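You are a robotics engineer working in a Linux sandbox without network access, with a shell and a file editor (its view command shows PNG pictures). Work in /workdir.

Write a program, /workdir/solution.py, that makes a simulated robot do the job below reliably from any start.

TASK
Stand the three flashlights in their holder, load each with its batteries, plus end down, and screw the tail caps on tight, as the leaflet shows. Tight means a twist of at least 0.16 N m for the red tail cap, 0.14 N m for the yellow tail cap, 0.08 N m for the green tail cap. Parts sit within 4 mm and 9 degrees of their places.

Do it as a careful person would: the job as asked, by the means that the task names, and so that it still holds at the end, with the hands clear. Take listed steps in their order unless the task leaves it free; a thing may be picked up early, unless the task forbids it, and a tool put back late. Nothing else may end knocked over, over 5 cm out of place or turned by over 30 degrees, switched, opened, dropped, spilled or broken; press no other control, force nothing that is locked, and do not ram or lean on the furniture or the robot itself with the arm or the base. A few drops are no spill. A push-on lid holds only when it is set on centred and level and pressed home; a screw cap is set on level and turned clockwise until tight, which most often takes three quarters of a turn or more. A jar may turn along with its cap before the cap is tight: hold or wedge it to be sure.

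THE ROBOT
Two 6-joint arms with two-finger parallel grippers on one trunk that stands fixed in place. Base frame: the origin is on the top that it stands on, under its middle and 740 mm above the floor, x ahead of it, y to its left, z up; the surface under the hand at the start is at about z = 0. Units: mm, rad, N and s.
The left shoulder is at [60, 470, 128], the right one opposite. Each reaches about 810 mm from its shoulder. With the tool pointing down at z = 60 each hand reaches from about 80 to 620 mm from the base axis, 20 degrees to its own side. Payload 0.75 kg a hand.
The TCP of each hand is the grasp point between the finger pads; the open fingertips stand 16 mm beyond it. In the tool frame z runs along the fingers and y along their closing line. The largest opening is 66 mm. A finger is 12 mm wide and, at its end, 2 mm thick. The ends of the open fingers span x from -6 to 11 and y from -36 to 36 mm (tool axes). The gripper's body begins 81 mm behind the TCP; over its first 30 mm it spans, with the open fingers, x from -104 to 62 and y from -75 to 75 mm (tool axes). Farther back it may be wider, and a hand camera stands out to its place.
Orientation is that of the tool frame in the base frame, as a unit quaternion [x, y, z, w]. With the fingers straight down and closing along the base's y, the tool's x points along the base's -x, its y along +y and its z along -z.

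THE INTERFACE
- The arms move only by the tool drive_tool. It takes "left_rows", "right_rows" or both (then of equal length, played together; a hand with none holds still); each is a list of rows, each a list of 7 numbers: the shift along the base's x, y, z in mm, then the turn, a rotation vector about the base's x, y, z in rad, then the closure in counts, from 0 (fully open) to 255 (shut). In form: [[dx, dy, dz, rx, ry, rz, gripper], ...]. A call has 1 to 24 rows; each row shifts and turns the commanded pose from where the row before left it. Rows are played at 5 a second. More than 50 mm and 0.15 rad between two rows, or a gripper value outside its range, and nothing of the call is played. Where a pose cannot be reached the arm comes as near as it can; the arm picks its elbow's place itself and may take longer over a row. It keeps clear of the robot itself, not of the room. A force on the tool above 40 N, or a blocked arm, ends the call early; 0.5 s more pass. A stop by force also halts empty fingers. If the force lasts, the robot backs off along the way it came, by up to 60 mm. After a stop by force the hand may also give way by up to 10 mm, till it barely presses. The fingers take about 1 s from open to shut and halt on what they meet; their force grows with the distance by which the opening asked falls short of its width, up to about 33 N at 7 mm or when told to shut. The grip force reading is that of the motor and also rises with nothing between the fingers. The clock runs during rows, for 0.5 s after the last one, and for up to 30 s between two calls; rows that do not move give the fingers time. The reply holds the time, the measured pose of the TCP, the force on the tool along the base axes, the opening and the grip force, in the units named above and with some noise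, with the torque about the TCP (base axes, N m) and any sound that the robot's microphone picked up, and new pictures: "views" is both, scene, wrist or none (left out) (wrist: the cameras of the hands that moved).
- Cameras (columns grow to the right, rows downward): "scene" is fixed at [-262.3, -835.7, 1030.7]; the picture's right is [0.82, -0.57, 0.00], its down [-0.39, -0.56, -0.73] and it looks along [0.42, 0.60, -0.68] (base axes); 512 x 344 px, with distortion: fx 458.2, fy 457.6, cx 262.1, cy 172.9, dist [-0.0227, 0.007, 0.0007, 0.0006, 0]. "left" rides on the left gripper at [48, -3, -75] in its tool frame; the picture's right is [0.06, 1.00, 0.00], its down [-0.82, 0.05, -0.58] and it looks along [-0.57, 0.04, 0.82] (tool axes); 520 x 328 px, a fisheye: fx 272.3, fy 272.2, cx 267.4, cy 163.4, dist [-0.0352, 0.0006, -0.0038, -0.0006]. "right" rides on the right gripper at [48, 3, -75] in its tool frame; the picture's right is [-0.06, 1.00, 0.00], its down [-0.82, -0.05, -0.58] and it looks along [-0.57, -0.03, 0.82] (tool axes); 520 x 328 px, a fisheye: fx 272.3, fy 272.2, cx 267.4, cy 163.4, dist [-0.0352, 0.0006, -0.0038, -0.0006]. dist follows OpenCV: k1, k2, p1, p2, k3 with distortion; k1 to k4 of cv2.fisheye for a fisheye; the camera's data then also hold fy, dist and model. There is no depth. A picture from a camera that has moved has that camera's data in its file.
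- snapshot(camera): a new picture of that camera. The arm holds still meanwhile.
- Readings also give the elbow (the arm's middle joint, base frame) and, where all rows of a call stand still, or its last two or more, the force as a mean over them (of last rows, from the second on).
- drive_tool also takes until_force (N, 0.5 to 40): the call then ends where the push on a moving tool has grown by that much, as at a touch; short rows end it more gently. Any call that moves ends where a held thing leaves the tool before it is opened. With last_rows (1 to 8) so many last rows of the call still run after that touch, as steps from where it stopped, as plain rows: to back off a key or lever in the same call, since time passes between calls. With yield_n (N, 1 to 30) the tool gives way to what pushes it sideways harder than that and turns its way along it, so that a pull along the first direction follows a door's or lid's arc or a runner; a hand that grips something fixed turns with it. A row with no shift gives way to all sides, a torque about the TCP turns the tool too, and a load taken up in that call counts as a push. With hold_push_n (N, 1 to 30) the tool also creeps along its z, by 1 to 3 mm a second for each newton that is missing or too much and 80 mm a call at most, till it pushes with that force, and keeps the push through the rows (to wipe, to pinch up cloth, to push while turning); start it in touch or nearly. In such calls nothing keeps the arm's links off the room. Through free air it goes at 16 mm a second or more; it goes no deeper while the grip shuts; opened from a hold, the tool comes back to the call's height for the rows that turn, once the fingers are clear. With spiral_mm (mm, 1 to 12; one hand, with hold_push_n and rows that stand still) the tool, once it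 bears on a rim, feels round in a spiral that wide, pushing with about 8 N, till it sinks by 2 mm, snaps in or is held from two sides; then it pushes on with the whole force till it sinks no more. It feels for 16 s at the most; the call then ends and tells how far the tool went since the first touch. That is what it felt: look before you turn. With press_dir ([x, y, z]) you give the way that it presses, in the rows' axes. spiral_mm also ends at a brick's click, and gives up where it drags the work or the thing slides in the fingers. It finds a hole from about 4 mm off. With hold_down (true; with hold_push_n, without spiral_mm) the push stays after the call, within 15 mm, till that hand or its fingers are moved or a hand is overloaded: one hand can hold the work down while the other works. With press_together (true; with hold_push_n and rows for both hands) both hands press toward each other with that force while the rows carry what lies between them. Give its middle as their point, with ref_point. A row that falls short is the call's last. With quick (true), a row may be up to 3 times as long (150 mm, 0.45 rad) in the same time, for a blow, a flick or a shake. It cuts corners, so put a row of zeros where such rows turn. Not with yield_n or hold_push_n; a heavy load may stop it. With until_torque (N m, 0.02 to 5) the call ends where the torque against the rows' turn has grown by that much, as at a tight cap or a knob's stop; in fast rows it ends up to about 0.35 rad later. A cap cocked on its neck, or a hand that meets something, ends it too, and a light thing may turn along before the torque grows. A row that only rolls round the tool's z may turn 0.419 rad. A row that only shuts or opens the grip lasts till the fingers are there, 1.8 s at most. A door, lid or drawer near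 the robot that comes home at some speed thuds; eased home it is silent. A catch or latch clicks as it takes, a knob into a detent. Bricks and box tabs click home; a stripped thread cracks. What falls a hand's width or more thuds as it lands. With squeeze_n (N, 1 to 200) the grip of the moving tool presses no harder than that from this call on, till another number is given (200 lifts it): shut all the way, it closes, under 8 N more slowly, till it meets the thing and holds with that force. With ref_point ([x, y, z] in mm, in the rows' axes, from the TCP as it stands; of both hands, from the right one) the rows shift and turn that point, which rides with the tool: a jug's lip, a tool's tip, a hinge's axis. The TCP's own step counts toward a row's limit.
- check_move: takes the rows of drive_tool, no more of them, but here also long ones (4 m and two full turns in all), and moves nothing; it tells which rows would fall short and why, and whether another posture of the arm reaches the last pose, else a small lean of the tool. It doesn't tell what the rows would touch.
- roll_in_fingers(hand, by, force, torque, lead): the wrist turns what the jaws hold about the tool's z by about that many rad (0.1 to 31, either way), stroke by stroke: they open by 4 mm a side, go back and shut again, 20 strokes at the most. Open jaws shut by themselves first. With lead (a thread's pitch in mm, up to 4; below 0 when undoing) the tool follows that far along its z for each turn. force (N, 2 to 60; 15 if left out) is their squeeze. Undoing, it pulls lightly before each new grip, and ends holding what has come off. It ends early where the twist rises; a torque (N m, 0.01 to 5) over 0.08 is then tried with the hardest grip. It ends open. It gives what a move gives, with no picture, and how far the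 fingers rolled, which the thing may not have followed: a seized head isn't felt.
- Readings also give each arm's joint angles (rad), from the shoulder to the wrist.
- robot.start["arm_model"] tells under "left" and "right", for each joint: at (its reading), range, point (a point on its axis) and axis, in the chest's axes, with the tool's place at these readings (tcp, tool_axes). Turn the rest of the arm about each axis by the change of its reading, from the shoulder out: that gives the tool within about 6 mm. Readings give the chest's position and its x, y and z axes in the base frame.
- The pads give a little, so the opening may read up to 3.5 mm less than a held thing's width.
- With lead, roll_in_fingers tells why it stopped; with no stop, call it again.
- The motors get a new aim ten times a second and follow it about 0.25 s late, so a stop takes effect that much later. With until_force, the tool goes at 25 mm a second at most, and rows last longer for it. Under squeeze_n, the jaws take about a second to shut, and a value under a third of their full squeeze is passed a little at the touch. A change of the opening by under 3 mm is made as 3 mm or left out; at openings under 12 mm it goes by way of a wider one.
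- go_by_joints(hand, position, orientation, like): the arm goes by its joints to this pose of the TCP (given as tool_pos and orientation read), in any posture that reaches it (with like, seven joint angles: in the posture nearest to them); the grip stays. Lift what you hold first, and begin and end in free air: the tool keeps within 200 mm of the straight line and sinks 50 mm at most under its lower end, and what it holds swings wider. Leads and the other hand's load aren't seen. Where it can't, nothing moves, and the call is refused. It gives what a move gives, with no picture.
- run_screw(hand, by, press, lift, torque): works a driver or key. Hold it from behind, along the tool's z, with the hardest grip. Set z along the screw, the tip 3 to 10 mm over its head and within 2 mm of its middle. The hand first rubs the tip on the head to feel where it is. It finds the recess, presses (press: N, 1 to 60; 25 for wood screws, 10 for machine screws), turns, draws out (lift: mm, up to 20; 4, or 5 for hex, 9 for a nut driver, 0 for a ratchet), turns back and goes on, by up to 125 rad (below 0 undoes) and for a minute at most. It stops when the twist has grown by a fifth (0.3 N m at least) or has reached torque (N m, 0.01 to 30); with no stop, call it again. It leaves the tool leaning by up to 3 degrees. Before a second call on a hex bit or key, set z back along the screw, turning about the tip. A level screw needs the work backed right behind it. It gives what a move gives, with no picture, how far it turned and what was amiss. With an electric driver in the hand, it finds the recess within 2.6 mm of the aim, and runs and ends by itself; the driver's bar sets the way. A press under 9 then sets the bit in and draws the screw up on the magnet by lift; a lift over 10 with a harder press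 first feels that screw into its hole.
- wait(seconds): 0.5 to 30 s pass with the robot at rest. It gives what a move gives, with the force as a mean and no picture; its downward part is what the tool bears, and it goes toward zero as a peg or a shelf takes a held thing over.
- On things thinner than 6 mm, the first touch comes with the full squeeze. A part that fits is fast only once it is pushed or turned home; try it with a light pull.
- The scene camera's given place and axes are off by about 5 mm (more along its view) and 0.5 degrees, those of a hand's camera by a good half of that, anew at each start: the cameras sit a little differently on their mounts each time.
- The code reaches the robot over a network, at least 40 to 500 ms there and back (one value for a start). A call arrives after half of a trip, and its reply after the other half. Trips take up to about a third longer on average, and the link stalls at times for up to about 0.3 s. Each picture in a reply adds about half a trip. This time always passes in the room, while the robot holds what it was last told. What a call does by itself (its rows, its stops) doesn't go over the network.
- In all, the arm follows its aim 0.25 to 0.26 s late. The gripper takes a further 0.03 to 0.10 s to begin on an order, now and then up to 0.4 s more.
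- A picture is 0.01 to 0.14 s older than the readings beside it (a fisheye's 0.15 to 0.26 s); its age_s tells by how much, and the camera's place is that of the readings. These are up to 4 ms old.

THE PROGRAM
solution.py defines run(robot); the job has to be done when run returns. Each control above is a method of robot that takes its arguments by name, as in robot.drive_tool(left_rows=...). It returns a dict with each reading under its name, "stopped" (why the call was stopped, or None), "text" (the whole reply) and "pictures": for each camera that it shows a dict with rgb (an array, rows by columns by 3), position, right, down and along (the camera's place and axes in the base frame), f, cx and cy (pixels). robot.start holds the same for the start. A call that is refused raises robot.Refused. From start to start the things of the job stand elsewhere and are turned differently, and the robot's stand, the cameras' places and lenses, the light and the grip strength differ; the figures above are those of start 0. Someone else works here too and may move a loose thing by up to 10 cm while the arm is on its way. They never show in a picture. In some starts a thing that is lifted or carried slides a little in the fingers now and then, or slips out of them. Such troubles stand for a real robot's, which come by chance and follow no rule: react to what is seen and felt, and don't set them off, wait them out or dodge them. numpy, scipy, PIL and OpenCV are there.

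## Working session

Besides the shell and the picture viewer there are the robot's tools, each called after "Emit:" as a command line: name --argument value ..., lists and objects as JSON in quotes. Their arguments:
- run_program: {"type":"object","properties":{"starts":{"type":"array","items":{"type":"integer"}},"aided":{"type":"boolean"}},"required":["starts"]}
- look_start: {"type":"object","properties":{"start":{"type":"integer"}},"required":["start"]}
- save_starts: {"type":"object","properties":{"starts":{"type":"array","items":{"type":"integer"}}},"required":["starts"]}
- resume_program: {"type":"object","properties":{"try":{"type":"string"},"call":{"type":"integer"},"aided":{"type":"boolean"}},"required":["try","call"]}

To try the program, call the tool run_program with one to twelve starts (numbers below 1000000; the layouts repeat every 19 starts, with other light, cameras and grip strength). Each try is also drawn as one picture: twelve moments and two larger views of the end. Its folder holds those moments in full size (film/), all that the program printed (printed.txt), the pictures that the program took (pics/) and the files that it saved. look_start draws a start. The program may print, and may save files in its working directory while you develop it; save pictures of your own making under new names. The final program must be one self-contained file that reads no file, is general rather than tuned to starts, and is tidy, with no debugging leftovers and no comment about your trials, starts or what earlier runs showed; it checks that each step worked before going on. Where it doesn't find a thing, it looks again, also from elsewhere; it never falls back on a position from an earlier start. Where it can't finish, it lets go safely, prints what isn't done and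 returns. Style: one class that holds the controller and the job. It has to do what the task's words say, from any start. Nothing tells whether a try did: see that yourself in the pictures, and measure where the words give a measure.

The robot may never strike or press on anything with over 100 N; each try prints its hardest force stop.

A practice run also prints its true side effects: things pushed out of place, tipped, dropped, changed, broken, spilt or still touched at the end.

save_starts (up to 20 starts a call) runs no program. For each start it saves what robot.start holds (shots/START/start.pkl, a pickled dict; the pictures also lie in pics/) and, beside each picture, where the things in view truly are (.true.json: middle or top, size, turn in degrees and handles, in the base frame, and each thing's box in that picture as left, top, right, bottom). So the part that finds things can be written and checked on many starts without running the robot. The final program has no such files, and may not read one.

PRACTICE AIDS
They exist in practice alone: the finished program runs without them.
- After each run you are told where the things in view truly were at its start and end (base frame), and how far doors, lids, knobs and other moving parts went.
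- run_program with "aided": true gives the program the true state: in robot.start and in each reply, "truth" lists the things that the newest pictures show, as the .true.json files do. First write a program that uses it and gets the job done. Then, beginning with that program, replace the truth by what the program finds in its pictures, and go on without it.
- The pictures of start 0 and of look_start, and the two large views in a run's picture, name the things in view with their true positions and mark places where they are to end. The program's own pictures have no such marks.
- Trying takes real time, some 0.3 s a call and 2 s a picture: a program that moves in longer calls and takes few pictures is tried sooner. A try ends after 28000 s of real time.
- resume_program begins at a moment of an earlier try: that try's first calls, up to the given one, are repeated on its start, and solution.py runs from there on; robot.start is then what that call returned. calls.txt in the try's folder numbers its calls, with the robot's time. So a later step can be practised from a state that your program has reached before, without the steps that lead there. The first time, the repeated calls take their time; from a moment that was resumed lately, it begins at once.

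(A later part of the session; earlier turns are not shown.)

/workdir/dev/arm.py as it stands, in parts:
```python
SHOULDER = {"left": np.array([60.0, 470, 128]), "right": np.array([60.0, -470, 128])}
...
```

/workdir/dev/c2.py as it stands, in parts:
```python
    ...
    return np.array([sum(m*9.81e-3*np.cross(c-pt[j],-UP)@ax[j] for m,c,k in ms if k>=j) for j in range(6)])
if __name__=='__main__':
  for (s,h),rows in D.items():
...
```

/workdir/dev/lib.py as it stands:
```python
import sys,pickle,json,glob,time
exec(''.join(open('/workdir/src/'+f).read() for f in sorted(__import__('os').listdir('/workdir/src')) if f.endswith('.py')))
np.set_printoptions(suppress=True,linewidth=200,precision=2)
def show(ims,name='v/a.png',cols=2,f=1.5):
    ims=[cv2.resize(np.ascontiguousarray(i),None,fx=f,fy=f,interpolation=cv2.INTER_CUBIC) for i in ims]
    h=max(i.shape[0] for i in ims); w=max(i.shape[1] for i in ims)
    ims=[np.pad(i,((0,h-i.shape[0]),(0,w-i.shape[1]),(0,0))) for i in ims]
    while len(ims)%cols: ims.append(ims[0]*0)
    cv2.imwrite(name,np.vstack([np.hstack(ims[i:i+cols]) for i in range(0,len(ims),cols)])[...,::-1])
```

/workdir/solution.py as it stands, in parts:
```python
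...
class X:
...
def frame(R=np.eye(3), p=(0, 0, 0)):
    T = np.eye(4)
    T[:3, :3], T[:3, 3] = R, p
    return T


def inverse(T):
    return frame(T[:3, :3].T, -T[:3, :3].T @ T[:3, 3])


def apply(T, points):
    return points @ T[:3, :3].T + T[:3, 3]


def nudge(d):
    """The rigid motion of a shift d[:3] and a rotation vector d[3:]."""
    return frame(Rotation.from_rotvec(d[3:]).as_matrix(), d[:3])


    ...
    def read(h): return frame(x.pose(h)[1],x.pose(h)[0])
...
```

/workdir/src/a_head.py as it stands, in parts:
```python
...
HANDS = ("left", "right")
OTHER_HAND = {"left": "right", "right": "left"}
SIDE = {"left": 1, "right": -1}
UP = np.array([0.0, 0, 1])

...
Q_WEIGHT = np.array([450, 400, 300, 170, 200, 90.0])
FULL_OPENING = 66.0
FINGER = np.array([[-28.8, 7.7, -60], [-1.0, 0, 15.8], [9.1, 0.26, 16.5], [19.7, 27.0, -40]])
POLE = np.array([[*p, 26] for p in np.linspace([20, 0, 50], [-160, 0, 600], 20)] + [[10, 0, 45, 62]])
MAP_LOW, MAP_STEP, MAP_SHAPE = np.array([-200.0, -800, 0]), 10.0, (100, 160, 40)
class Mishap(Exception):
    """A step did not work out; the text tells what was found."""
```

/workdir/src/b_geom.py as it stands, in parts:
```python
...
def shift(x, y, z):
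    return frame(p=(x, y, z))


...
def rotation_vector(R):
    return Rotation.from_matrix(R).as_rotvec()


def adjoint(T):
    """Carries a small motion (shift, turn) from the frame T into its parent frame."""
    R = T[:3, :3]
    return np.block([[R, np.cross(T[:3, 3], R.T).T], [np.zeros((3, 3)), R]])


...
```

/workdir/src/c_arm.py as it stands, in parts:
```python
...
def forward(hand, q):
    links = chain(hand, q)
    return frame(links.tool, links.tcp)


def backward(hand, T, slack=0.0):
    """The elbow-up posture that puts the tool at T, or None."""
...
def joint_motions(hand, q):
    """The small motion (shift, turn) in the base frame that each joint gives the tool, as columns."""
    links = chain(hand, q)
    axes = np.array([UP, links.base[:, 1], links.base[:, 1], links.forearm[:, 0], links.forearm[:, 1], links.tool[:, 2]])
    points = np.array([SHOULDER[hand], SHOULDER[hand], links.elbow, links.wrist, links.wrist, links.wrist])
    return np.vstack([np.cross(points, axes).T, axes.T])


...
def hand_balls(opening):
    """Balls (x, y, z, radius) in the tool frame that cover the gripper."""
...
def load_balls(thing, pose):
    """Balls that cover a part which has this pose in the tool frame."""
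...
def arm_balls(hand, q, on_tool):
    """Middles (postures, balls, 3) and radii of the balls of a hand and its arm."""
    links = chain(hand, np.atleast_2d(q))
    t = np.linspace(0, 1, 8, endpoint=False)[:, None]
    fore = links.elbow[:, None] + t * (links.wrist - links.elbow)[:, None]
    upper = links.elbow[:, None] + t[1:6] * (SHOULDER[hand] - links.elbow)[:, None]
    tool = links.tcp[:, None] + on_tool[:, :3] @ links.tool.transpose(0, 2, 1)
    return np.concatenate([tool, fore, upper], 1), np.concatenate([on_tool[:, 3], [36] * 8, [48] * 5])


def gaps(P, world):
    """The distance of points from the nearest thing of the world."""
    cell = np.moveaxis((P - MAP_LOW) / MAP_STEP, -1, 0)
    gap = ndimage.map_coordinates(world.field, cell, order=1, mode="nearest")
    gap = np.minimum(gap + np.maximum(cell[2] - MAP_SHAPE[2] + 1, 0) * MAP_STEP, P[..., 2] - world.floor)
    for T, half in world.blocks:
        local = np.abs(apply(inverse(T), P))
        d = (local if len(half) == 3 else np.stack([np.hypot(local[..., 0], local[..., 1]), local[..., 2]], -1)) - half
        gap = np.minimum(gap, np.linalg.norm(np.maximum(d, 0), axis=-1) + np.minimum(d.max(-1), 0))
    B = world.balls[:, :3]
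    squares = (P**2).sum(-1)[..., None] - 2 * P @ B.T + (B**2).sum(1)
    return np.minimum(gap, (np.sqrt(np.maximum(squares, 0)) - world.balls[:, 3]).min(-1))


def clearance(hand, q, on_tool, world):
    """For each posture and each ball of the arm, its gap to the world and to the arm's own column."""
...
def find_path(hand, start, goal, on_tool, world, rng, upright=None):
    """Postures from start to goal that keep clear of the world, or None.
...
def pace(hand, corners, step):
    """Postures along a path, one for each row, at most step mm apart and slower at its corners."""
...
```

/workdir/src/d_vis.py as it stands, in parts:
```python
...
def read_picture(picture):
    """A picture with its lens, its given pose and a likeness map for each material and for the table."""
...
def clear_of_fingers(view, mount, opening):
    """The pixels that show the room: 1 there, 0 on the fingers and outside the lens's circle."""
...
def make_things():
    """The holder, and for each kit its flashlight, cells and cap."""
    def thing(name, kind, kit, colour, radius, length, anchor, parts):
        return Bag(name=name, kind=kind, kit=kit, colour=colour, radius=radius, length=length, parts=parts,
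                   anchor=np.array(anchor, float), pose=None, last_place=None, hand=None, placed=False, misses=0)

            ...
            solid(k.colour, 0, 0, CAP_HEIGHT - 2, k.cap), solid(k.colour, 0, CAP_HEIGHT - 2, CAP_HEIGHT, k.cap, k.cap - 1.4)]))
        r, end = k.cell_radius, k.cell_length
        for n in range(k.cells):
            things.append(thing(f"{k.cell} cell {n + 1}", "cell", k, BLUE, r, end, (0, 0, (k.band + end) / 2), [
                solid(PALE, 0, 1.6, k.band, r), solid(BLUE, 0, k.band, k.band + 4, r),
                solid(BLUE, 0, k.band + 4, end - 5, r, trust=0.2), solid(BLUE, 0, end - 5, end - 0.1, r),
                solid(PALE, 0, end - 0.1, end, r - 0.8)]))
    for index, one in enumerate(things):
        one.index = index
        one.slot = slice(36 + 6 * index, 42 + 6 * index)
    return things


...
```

```bash
cd /workdir && python - <<'E'
import re
s=open('src/a_head.py').read()
s=s.replace('''FULL_OPENING = 66.0
''','''DEAD_BAND = np.array([2, 15, 8, 3, 4, 3]) / 1000
OFFSET_DOUBT = np.array([20, 8, 10, 25, 35, 25]) / 1000
DRIFT_DOUBT, DRIFT_WAY = np.array([1, 2.5, 3, 4, 5, 2]) / 1000, 200.0
MOUNT_DOUBT = np.array([2.5, 2.5, 2.5, 0.005, 0.005, 0.005])
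MIRROR = {"left": np.ones(6), "right": np.array([-1, 1, 1, -1, 1, -1])}
PARKED = np.array([0.1, -0.45, 1.6, 0, 1.9, 0])
SURVEY = np.array([[-0.99, -0.07, 1.32, 0, 1.39, -2.4], [-0.27, -0.07, 1.32, 0, 2.0, -2.4],
                   [-0.23, -0.31, 1.51, 0, 1.83, -1.0], [-0.64, -0.07, 1.27, 0, 2.04, 0.6],
                   [-0.53, -0.19, 1.55, 0, 1.58, 1.8], [-0.24, 0.06, 1.19, 0, 1.79, 2.4],
                   [0.79, -0.66, 1.71, 0, 1.79, 2.4]])
FULL_OPENING = 66.0
''')
s=s.replace('OTHER_HAND = {"left": "right", "right": "left"}\nSIDE = {"left": 1, "right": -1}\n','')
open('src/a_head.py','w').write(s)
s=open('src/d_vis.py').read()
s=s.replace("pose=None, last_place=None, hand=None, placed=False, misses=0)","parent=None, pose=None, last_place=None, done=False)")
s=s.replace("        one.index = index\n","")
open('src/d_vis.py','w').write(s)
s=open('src/c_arm.py').read()
s=s.replace('''def gaps(P, world):''','''def map_points():
    """The middles of the map's squares, on the table."""
    return MAP_LOW + MAP_STEP * np.moveaxis(np.indices((*MAP_SHAPE[:2], 1)), 0, -1)[:, :, 0]


def distance_field(heights):
    """The signed distance from whatever stands on the map's squares with these heights."""
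    full = np.arange(MAP_SHAPE[2]) * MAP_STEP < heights[..., None]
    return MAP_STEP * (ndimage.distance_transform_edt(~full) - ndimage.distance_transform_edt(full) + full - 0.5)


def gaps(P, world):''')
open('src/c_arm.py','w').write(s)
E
cat > src/e_job.py <<'E'


# ---------------------------------------------------------------- controller and job

class FlashlightJob:
    """Controls the two arms and does the job.

    Arms, cameras and things form a tree: each camera and thing has its pose in a parent's frame
    (None is the base), and a slot in the filter's covariance for the error of that pose.
    """

    def __init__(self, robot):
        self.robot, self.reading, self.rng = robot, robot.start, np.random.default_rng(0)
        self.things, self.arms = make_things(), []
        self.holder = self.things[0]
        for n, hand in enumerate(HANDS):
            tool = self.read_tool(hand)
            arm = Bag(kind="arm", hand=hand, q=backward(hand, tool, 0.5), error=np.zeros(12), command=tool, grip=0,
                      bias=np.zeros(6), side=np.zeros(6), band=DEAD_BAND, slot=slice(18 * n, 18 * n + 12))
            arm.camera = Bag(kind="camera", parent=arm, slot=slice(18 * n + 12, 18 * n + 18),
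                             pose=inverse(tool) @ read_picture(robot.start["pictures"][hand]).pose)
            self.arms.append(arm)
        doubts = [OFFSET_DOUBT, DRIFT_DOUBT, MOUNT_DOUBT] * 2 + [np.zeros(6)] * len(self.things)
        self.cov = np.diag(np.concatenate(doubts)**2)
        self.field = distance_field(np.clip(2.2 * (map_points()[..., 0] - 380), 200, 280))

    # ------------------------------------------------------------ the filter

    def posture(self, arm):
        """The arm's true joint angles, as far as they are known."""
        return arm.q + arm.error[:6] + arm.error[6:]

    def pose(self, node):
        """The pose of a tool, a camera or a thing in the base frame."""
        if node is None:
            return np.eye(4)
        return forward(node.hand, self.posture(node)) if node.kind == "arm" else self.pose(node.parent) @ node.pose

    def motions(self, node):
        """The small motion in the base frame that each of the filter's errors gives a node."""
        H = np.zeros((6, len(self.cov)))
        if node is not None and node.kind == "arm":
            H[:, node.slot] = np.tile(joint_motions(node.hand, self.posture(node)), 2)
        elif node is not None:
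            H = self.motions(node.parent)
            H[:, node.slot] = adjoint(self.pose(node))
        return H

    def relative(self, node, base):
        """A node's pose in the frame of base, and how the filter's errors move it there (own axes)."""
        T = self.pose(node)
        return inverse(self.pose(base)) @ T, adjoint(inverse(T)) @ (self.motions(node) - self.motions(base))

    def correct(self, H, info, pull):
        """The Kalman update for a measured small motion, given in information form."""
        gain = self.cov @ H.T @ np.linalg.inv(np.eye(6) + info @ H @ self.cov @ H.T)
        change, cov = gain @ pull, self.cov - gain @ info @ H @ self.cov
        self.cov = (cov + cov.T) / 2
        for arm in self.arms:
            arm.error += change[arm.slot]
        for node in [arm.camera for arm in self.arms] + self.known():
            node.pose = node.pose @ nudge(change[node.slot])

    def constrain(self, thing, base, pose, spread):
        """Tells the filter that a thing has this pose in the frame of base, with this covariance."""
        T, H = self.relative(thing, base)
        step, info = inverse(T) @ pose, np.linalg.inv(spread)
        self.correct(H, info, info @ np.concatenate([step[:3, 3], rotation_vector(step[:3, :3])]))

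    def attach(self, thing, parent):
        """From now on a thing moves with this parent."""
        pose, H = self.relative(thing, parent)
        A = np.eye(len(self.cov))
        A[thing.slot] = H
        thing.parent, thing.pose, self.cov = parent, pose, A @ self.cov @ A.T

    def assume(self, thing, parent, pose, spread):
        """Forgets what was known of a thing's pose and sets a new one."""
        self.cov[thing.slot], self.cov[:, thing.slot] = 0, 0
        thing.parent, thing.pose, self.cov[thing.slot, thing.slot] = parent, pose, spread

    def set_joints(self, arm, q):
        """Takes new joint readings; the part of the arm's error that depends on its posture fades."""
        keep = np.exp(-np.linalg.norm((q - arm.q) * Q_WEIGHT) / DRIFT_WAY)
        drift = slice(arm.slot.start + 6, arm.slot.stop)
        arm.q, arm.error[6:] = q, keep * arm.error[6:]
        self.cov[drift] *= keep
        self.cov[:, drift] *= keep
        self.cov[drift, drift] += np.diag(DRIFT_DOUBT**2 * (1 - keep**2))

    def known(self):
        return [t for t in self.things if self.is_known(t)]

    def is_known(self, node):
        return node is None or node.kind == "arm" or node.pose is not None and self.is_known(node.parent)

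    def other(self, arm):
        return self.arms[arm is self.arms[0]]

    def load(self, arm):
        """The thing in an arm's fingers, or None."""
        return next((t for t in self.things if t.parent is arm), None)

    # ------------------------------------------------------------ moving

    def read_tool(self, hand):
        return frame(Rotation.from_quat(self.reading[f"{hand}_orientation"]).as_matrix(), self.reading[f"{hand}_tool_pos"])

    def opening(self, arm):
        return self.reading[f"{arm.hand}_opening"]

    def order(self, control, **arguments):
        """Calls one of the robot's controls and takes in its readings."""
        self.reading = getattr(self.robot, control)(**arguments)
        for arm in self.arms:
            q = backward(arm.hand, self.read_tool(arm.hand), 0.5)
            self.set_joints(arm, arm.q if q is None else q)
        return self.reading

    def resync(self, arm):
        """After a stop or a call that steers by itself, commands go on from where the tool is."""
        arm.command, arm.bias, arm.side = self.read_tool(arm.hand), np.zeros(6), np.zeros(6)

    def play(self, arm, postures, still=0, learn=False, **options):
        """Drives through true postures; each joint's command leads by its friction's dead band.

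        Returns why the robot stopped early, or None.
        """
        start, side, rows = arm.q, arm.side, []
        last, command = start, backward(arm.hand, arm.command, 0.5)
        for q in np.array(postures).reshape(-1, 6) - (self.posture(arm) - arm.q):
            side, last = np.clip(side + (q - last) / 0.0012, -1, 1), q
            command = q + arm.bias + side * arm.band
            T = forward(arm.hand, command)
            row = np.concatenate([T[:3, 3] - arm.command[:3, 3], rotation_vector(T[:3, :3] @ arm.command[:3, :3].T)])
            parts = 1 + int(max(np.linalg.norm(row[:3]) / 49, np.linalg.norm(row[3:]) / 0.147))
            rows += [[*(row / parts).tolist(), arm.grip]] * parts
            arm.command = T
        rows += [[0, 0, 0, 0, 0, 0, arm.grip]] * still
        for some in np.array_split(np.arange(len(rows)), 1 + (len(rows) - 1) // 24):
            stopped = self.order("drive_tool", **{f"{arm.hand}_rows": [rows[i] for i in some]}, **options)["stopped"]
            if stopped:
                self.resync(arm)
                return stopped
        if command is not None:
            lag, sure = command - arm.q, ((arm.q - start) * side > 0.003) & (np.abs(side) == 1)
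            side = np.where(sure, side, np.clip((lag - arm.bias) / arm.band, -1, 1))
            turned = learn & sure & (side * arm.side < -0.9)
            arm.band = np.clip(arm.band + turned * 0.15 * ((lag - arm.bias) * side - arm.band), 0.001, 0.04)
            arm.side, arm.bias = side, lag - side * arm.band
        return None

    def glide(self, arm, goal, step=6.0, tip=np.zeros(3), **options):
        """Takes the tool to a pose, its point tip on a straight line; returns why it stopped, or None."""
        T = self.pose(arm)
        w = rotation_vector(goal[:3, :3] @ T[:3, :3].T)
        w *= max(0, 1 - 0.006 / (np.linalg.norm(w) + 1e-9))
        a, b = apply(T, tip), apply(goal, tip)
        count, postures = 1 + int(max(np.linalg.norm(b - a) / step, np.linalg.norm(w) / (step * 0.004))), []
        for t in np.arange(1, count + 1) / count:
            R = Rotation.from_rotvec(t * w).as_matrix() @ T[:3, :3]
            postures.append(backward(arm.hand, frame(R, a + t * (b - a) - R @ tip), 0.12))
        if any(q is None for q in postures):
            raise Mishap(f"the {arm.hand} arm can't reach that far")
        return self.play(arm, postures, learn=step < 8 and not options.get("until_force"), **options)

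    def on_tool(self, arm):
        """Balls in the tool frame that cover the hand and what it holds."""
        thing, balls = self.load(arm), hand_balls(self.opening(arm))
        return balls if thing is None else np.vstack([balls, load_balls(thing, thing.pose)])

    def world(self, arm, ignore=(), with_other=True):
        """What an arm has to keep clear of."""
        blocks = [(self.pose(t) @ shift(0, 0, t.length / 2),
                   np.array([130, 50, t.length / 2] if t is self.holder else [t.radius, t.length / 2]))
                  for t in self.known() if t.parent is not arm and not any(t is i for i in ignore)]
        other = self.other(arm)
        P, radius = arm_balls(other.hand, self.posture(other) if with_other else PARKED * MIRROR[other.hand], self.on_tool(other))
        return Bag(field=self.field, floor=0.0, blocks=blocks, balls=np.vstack([POLE, np.column_stack([P[0], radius + 10])]))

    def travel(self, arm, goal):
        """Takes an arm through free air to a posture; the other arm makes way if it has to."""
        thing = self.load(arm)
        for attempt in range(2):
            world, on_tool = self.world(arm), self.on_tool(arm)
            alone = clearance(arm.hand, goal, on_tool, self.world(arm, with_other=False))
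            if attempt or (clearance(arm.hand, goal, on_tool, world) >= np.minimum(alone, 30) - 1).all():
                path = find_path(arm.hand, self.posture(arm), goal, on_tool, world, self.rng,
                                 thing.pose[:3, 2] if thing and thing.kind == "light" else None)
                if path is not None:
                    stopped = self.play(arm, pace(arm.hand, path, 26 if thing else 38), still=2)
                    if stopped:
                        raise Mishap(f"the {arm.hand} arm was stopped on its way: {stopped}")
                    return
            if attempt == 0 and not np.array_equal(goal, PARKED * MIRROR[arm.hand]):
                self.park(self.other(arm))
        raise Mishap(f"no free way was found for the {arm.hand} arm")

    def park(self, arm):
        if np.abs(self.posture(arm) - PARKED * MIRROR[arm.hand]).max() > 0.1:
            self.travel(arm, PARKED * MIRROR[arm.hand])

    def rise(self, arm, height, step=15.0):
        """Lifts the tool straight up by this much, or as far as the arm reaches."""
        goals = [shift(0, 0, z) @ self.pose(arm) for z in np.arange(height, 0, -5.0)]
        goal = next((T for T in goals if backward(arm.hand, T) is not None), None)
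        return None if goal is None else self.glide(arm, goal, step)

    # ------------------------------------------------------------ seeing

    def snap(self, arm):
        view = read_picture(self.robot.snapshot(camera=arm.hand)["pictures"][arm.hand])
        view.arm, view.q = arm, arm.q
        view.clear = clear_of_fingers(view, arm.camera.pose, self.opening(arm))
        return view

    def take_survey(self):
        """Pictures of the whole table from high up."""
        views = []
        for arm in self.arms:
            self.park(self.other(arm))
            for q in SURVEY:
                self.travel(arm, q * MIRROR[arm.hand])
                views.append(self.snap(arm))
        return views
E
cat > dev/build.py <<'E'
import sys,os
src=''.join(open('/workdir/src/'+f).read() for f in sorted(os.listdir('/workdir/src')) if f.endswith('.py'))
for f in sys.argv[1:]: src+='\n\n'+open('/workdir/dev/'+f).read()
open('/workdir/solution.py','w').write(src)
E
cat > dev/rec.py <<'E'
import pickle, time, traceback
np.set_printoptions(suppress=True,linewidth=200,precision=2)
class Rec:
    def __init__(s,robot): s.r=robot; s.start=robot.start; s.Refused=robot.Refused; s.log=[('start',{},robot.start)]
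    def __getattr__(s,n):
        def f(**k):
            r=getattr(s.r,n)(**k); s.log.append((n,k,r)); return r
        return f
    def save(s): pickle.dump(s.log,open('log.pkl','wb'))
E
cat > dev/x1.py <<'E'
def run(robot):
    r=Rec(robot); j=FlashlightJob(r)
    try:
        for a in j.arms: j.rise(a,290-j.pose(a)[2,3])
        j.park(j.arms[0])
        j.take_survey()
        print(len(r.log),j.reading['time'])
    finally: r.save()
E
python dev/build.py rec.py x1.py && python -c "
import solution as s, numpy as np
print(s.forward('left',s.PARKED).round(2)); print(s.map_points().shape, s.map_points()[3,4])"
```

```text
[[ -0.99  -0.1    0.09 274.15]
 [ -0.1    1.     0.01 491.49]
 [ -0.09   0.    -1.   347.72]
 [  0.     0.     0.     1.  ]]
(100, 160, 3) [-170. -760.    0.]
```

Emit:
run_program --starts '[1,2]' --aided true

```text
start 1: the program crashed; ended at 2 s after 2 calls; force stops 0; side effects: none; picture: runs/012_start1/film.png
truly, at the start (base frame, mm): flashlight holder middle [284.0, 40.0, 14.0], turned -83.0 degrees; red flashlight middle [456.0, -201.0, 84.0], turned -179.0 degrees; d cell middle [284.0, 328.0, 22.0], turned -64.0 degrees; d cell middle [310.0, 275.0, 22.0], turned -64.0 degrees; yellow flashlight middle [423.0, 164.0, 98.0], turned 126.0 degrees; c cell middle [263.0, -170.0, 18.0], turned -95.0 degrees; c cell middle [258.0, -221.0, 18.0], turned -95.0 degrees; c cell middle [254.0, -273.0, 18.0], turned -95.0 degrees; green flashlight middle [414.0, 51.0, 73.0], turned -150.0 degrees; penlight cell middle [245.0, 408.0, 12.0], turned -64.0 degrees; penlight cell middle [262.0, 373.0, 12.0], turned -64.0 degrees; red tail cap middle [145.0, -1.0, 12.0], turned -11.0 degrees; yellow tail cap middle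 [148.0, -163.0, 12.0], turned 155.0 degrees; green tail cap middle [435.0, -285.0, 12.0], turned -81.0 degrees; battery rest middle [258.0, -221.0, 4.0], turned -95.0 degrees; battery rest middle [280.0, 337.0, 4.0], turned -64.0 degrees
truly, at the end (base frame, mm): flashlight holder middle [284.0, 40.0, 14.0], turned -83.0 degrees; red flashlight middle [456.0, -201.0, 84.0], turned -179.0 degrees; d cell middle [284.0, 328.0, 22.0], turned -64.0 degrees; d cell middle [310.0, 275.0, 22.0], turned -64.0 degrees; yellow flashlight middle [423.0, 164.0, 98.0], turned 126.0 degrees; c cell middle [263.0, -170.0, 18.0], turned -95.0 degrees; c cell middle [258.0, -221.0, 18.0], turned -95.0 degrees; c cell middle [254.0, -273.0, 18.0], turned -95.0 degrees; green flashlight middle [414.0, 51.0, 73.0], turned -150.0 degrees; penlight cell middle [245.0, 408.0, 12.0], turned -64.0 degrees; penlight cell middle [262.0, 373.0, 12.0], turned -64.0 degrees; red tail cap middle [145.0, -1.0, 12.0], turned -11.0 degrees; yellow tail cap middle [148.0, -163.0, 12.0], turned 155.0 degrees; green tail cap middle [435.0, -285.0, 12.0], turned -81.0 degrees; battery rest middle [280.0, 337.0, 4.0], turned -64.0 degrees; battery rest middle [258.0, -221.0, 4.0], turned -95.0 degrees
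Traceback (most recent call last):
  File "solution.py", line 902, in run
    j.park(j.arms[0])
    ~~~~~~^^^^^^^^^^^
  File "solution.py", line 860, in park
    self.travel(arm, PARKED * MIRROR[arm.hand])
    ~~~~~~~~~~~^^^^^^^^^^^^^^^^^^^^^^^^^^^^^^^^
  File "solution.py", line 856, in travel
    raise Mishap(f"no free way was found for the {arm.hand} arm")
<run_path>.Mishap: no free way was found for the left arm

start 2: the program crashed; ended at 4 s after 2 calls; force stops 0; side effects: none; picture: runs/012_start2/film.png
truly, at the start (base frame, mm): flashlight holder middle [310.0, -28.0, 14.0], turned -89.0 degrees; red flashlight middle [446.0, -83.0, 84.0], turned -178.0 degrees; d cell middle [268.0, 211.0, 22.0], turned -88.0 degrees; d cell middle [270.0, 152.0, 22.0], turned -88.0 degrees; yellow flashlight middle [459.0, 238.0, 98.0], turned -127.0 degrees; c cell middle [166.0, -231.0, 18.0], turned -113.0 degrees; c cell middle [146.0, -278.0, 18.0], turned -113.0 degrees; c cell middle [126.0, -326.0, 18.0], turned -113.0 degrees; green flashlight middle [446.0, 73.0, 73.0], turned -131.0 degrees; penlight cell middle [265.0, 300.0, 12.0], turned -88.0 degrees; penlight cell middle [266.0, 261.0, 12.0], turned -88.0 degrees; red tail cap middle [99.0, 232.0, 12.0], turned 48.0 degrees; yellow tail cap middle [192.0, -31.0, 12.0], turned 40.0 degrees; green tail cap middle [418.0, -298.0, 12.0], turned 36.0 degrees; battery rest middle [268.0, 221.0, 4.0], turned -88.0 degrees; flashlight leaflet middle [629.0, -41.0, 133.0], turned -93.0 degrees
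truly, at the end (base frame, mm): flashlight holder middle [310.0, -28.0, 14.0], turned -89.0 degrees; red flashlight middle [446.0, -83.0, 84.0], turned -178.0 degrees; d cell middle [268.0, 211.0, 22.0], turned -88.0 degrees; d cell middle [270.0, 152.0, 22.0], turned -88.0 degrees; yellow flashlight middle [459.0, 238.0, 98.0], turned -127.0 degrees; c cell middle [166.0, -231.0, 18.0], turned -113.0 degrees; c cell middle [146.0, -278.0, 18.0], turned -113.0 degrees; c cell middle [126.0, -326.0, 18.0], turned -113.0 degrees; green flashlight middle [446.0, 73.0, 73.0], turned -131.0 degrees; penlight cell middle [265.0, 300.0, 12.0], turned -88.0 degrees; penlight cell middle [266.0, 261.0, 12.0], turned -88.0 degrees; red tail cap middle [99.0, 232.0, 12.0], turned 48.0 degrees; yellow tail cap middle [192.0, -31.0, 12.0], turned 40.0 degrees; green tail cap middle [418.0, -298.0, 12.0], turned 36.0 degrees; battery rest middle [268.0, 221.0, 4.0], turned -88.0 degrees; flashlight leaflet middle [629.0, -41.0, 133.0], turned -93.0 degrees
Traceback (most recent call last):
  File "solution.py", line 902, in run
    j.park(j.arms[0])
    ~~~~~~^^^^^^^^^^^
  File "solution.py", line 860, in park
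    self.travel(arm, PARKED * MIRROR[arm.hand])
    ~~~~~~~~~~~^^^^^^^^^^^^^^^^^^^^^^^^^^^^^^^^
  File "solution.py", line 856, in travel
    raise Mishap(f"no free way was found for the {arm.hand} arm")
<run_path>.Mishap: no free way was found for the left arm
```

```bash
cd /workdir && cat > dev/t1.py <<'E'
from lib import *
class R: pass
for s in (1,2):
    r=R(); r.start=pickle.load(open(f'shots/{s}/start.pkl','rb')); j=FlashlightJob(r); a=j.arms[0]
    w=j.world(a)
    for q in (a.q,PARKED,SURVEY[0],SURVEY[6]): print(q,clearance('left',q,j.on_tool(a),w).round()[0][-24:])
E
python dev/t1.py
```

```text
[-0.86 -0.02  1.39 -0.    1.78 -0.86] [163. 171. 171. 149. 170. 158. 150. 162. 148. 163. 178. 198. 205. 213. 220. 227. 234. 222. 199. 148. 111.  73.  36.  -2.]
[ 0.1  -0.45  1.6   0.    1.9   0.  ] [226. 227. 229. 205. 205. 196. 232. 252. 241. 271. 297. 193. 208. 224. 239. 254. 270. 285. 300. 144. 107.  70.  33.  -4.]
[-0.99 -0.07  1.32  0.    1.39 -2.4 ] [120. 122. 129. 103. 102.  92. 180. 171. 135. 166. 184. 200. 212. 224. 236. 248. 260. 240. 215. 151. 113.  75.  37.  -1.]
[ 0.79 -0.66  1.71  0.    1.79  2.4 ] [221. 236. 254. 232. 245. 234. 171. 202. 216. 246. 271. 171. 189. 208. 226. 245. 264. 282. 301. 124.  90.  56.  22. -12.]
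[-0.73  0.21  1.34  0.    1.6  -0.73] [ 96.  96.  96.  95.  95.  83.  36.  80. 107. 132. 161. 177. 178. 178. 179. 179. 180. 180. 180. 130.  95.  60.  25. -10.]
[ 0.1  -0.45  1.6   0.    1.9   0.  ] [226. 227. 229. 205. 205. 196. 232. 252. 241. 271. 297. 193. 208. 224. 239. 254. 270. 285. 300. 144. 107.  70.  33.  -4.]
[-0.99 -0.07  1.32  0.    1.39 -2.4 ] [175. 183. 194. 155. 164. 150. 188. 221. 191. 218. 239. 200. 212. 224. 236. 248. 260. 271. 271. 151. 113.  75.  37.  -1.]
[ 0.79 -0.66  1.71  0.    1.79  2.4 ] [221. 236. 254. 232. 245. 234. 171. 202. 216. 246. 271. 171. 189. 208. 226. 245. 264. 282. 301. 124.  90.  56.  22. -12.]
```

```bash
cd /workdir && python - <<'E'
s=open('src/c_arm.py').read()
s=s.replace("t[1:6] *","t[1:5] *").replace("[48] * 5","[48] * 4")
s=s.replace('''def distance_field(heights):
    """The signed distance from whatever stands on the map's squares with these heights."""
''','''def distance_field(heights):
    """The signed distance from whatever stands on the map's squares with these heights."""
    for shoulder in SHOULDER.values():
        heights = heights * (np.linalg.norm((map_points() - shoulder)[..., :2], axis=-1) > 130)
''')
open('src/c_arm.py','w').write(s)
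E
cat > dev/fake.py <<'E'
from lib import *
class Ideal:
    """kinematic stand-in for the robot"""
    def __init__(s,start):
        s.start=start; s.T={h:frame(Rotation.from_quat(start[h+'_orientation']).as_matrix(),start[h+'_tool_pos']) for h in HANDS}; s.n=0; s.rows=0; s.op={h:66. for h in HANDS}
    def reply(s):
        r={'stopped':None,'time':s.rows/5+s.n}
        for h in HANDS: r[h+'_tool_pos']=s.T[h][:3,3].copy(); r[h+'_orientation']=Rotation.from_matrix(s.T[h][:3,:3]).as_quat(); r[h+'_opening']=s.op[h]
        return r
    def drive_tool(s,**k):
        s.n+=1
        for h in HANDS:
            for row in k.get(h+'_rows',[]):
                s.rows+=1; assert np.linalg.norm(row[:3])<50 and np.linalg.norm(row[3:6])<0.15
                s.T[h]=frame(Rotation.from_rotvec(row[3:6]).as_matrix()@s.T[h][:3,:3],s.T[h][:3,3]+row[:3])
        return s.reply()
    def snapshot(s,camera): return {'pictures':s.start['pictures']}
if __name__=='__main__':
  for n in range(19):
    t=time.time(); r=Ideal(pickle.load(open(f'shots/{n}/start.pkl','rb'))); j=FlashlightJob(r)
    for a in j.arms: a.band=a.band*0+1e-4; j.rise(a,290-j.pose(a)[2,3])
    j.park(j.arms[0]); j.take_survey(); print(n,r.n,r.rows,round(time.time()-t,1))
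E
python dev/fake.py && python dev/build.py rec.py x1.py
```

```text
0 19 265 0.4
1 19 263 0.4
2 19 270 0.4
3 19 266 0.4
4 19 267 0.4
5 19 270 0.4
6 19 263 0.4
7 19 270 0.4
8 18 253 0.4
9 19 268 0.4
10 19 269 0.4
11 19 268 0.4
12 19 270 0.4
13 18 253 0.4
14 19 272 0.4
15 18 253 0.4
16 19 267 0.4
17 19 268 0.4
18 19 271 0.4
```

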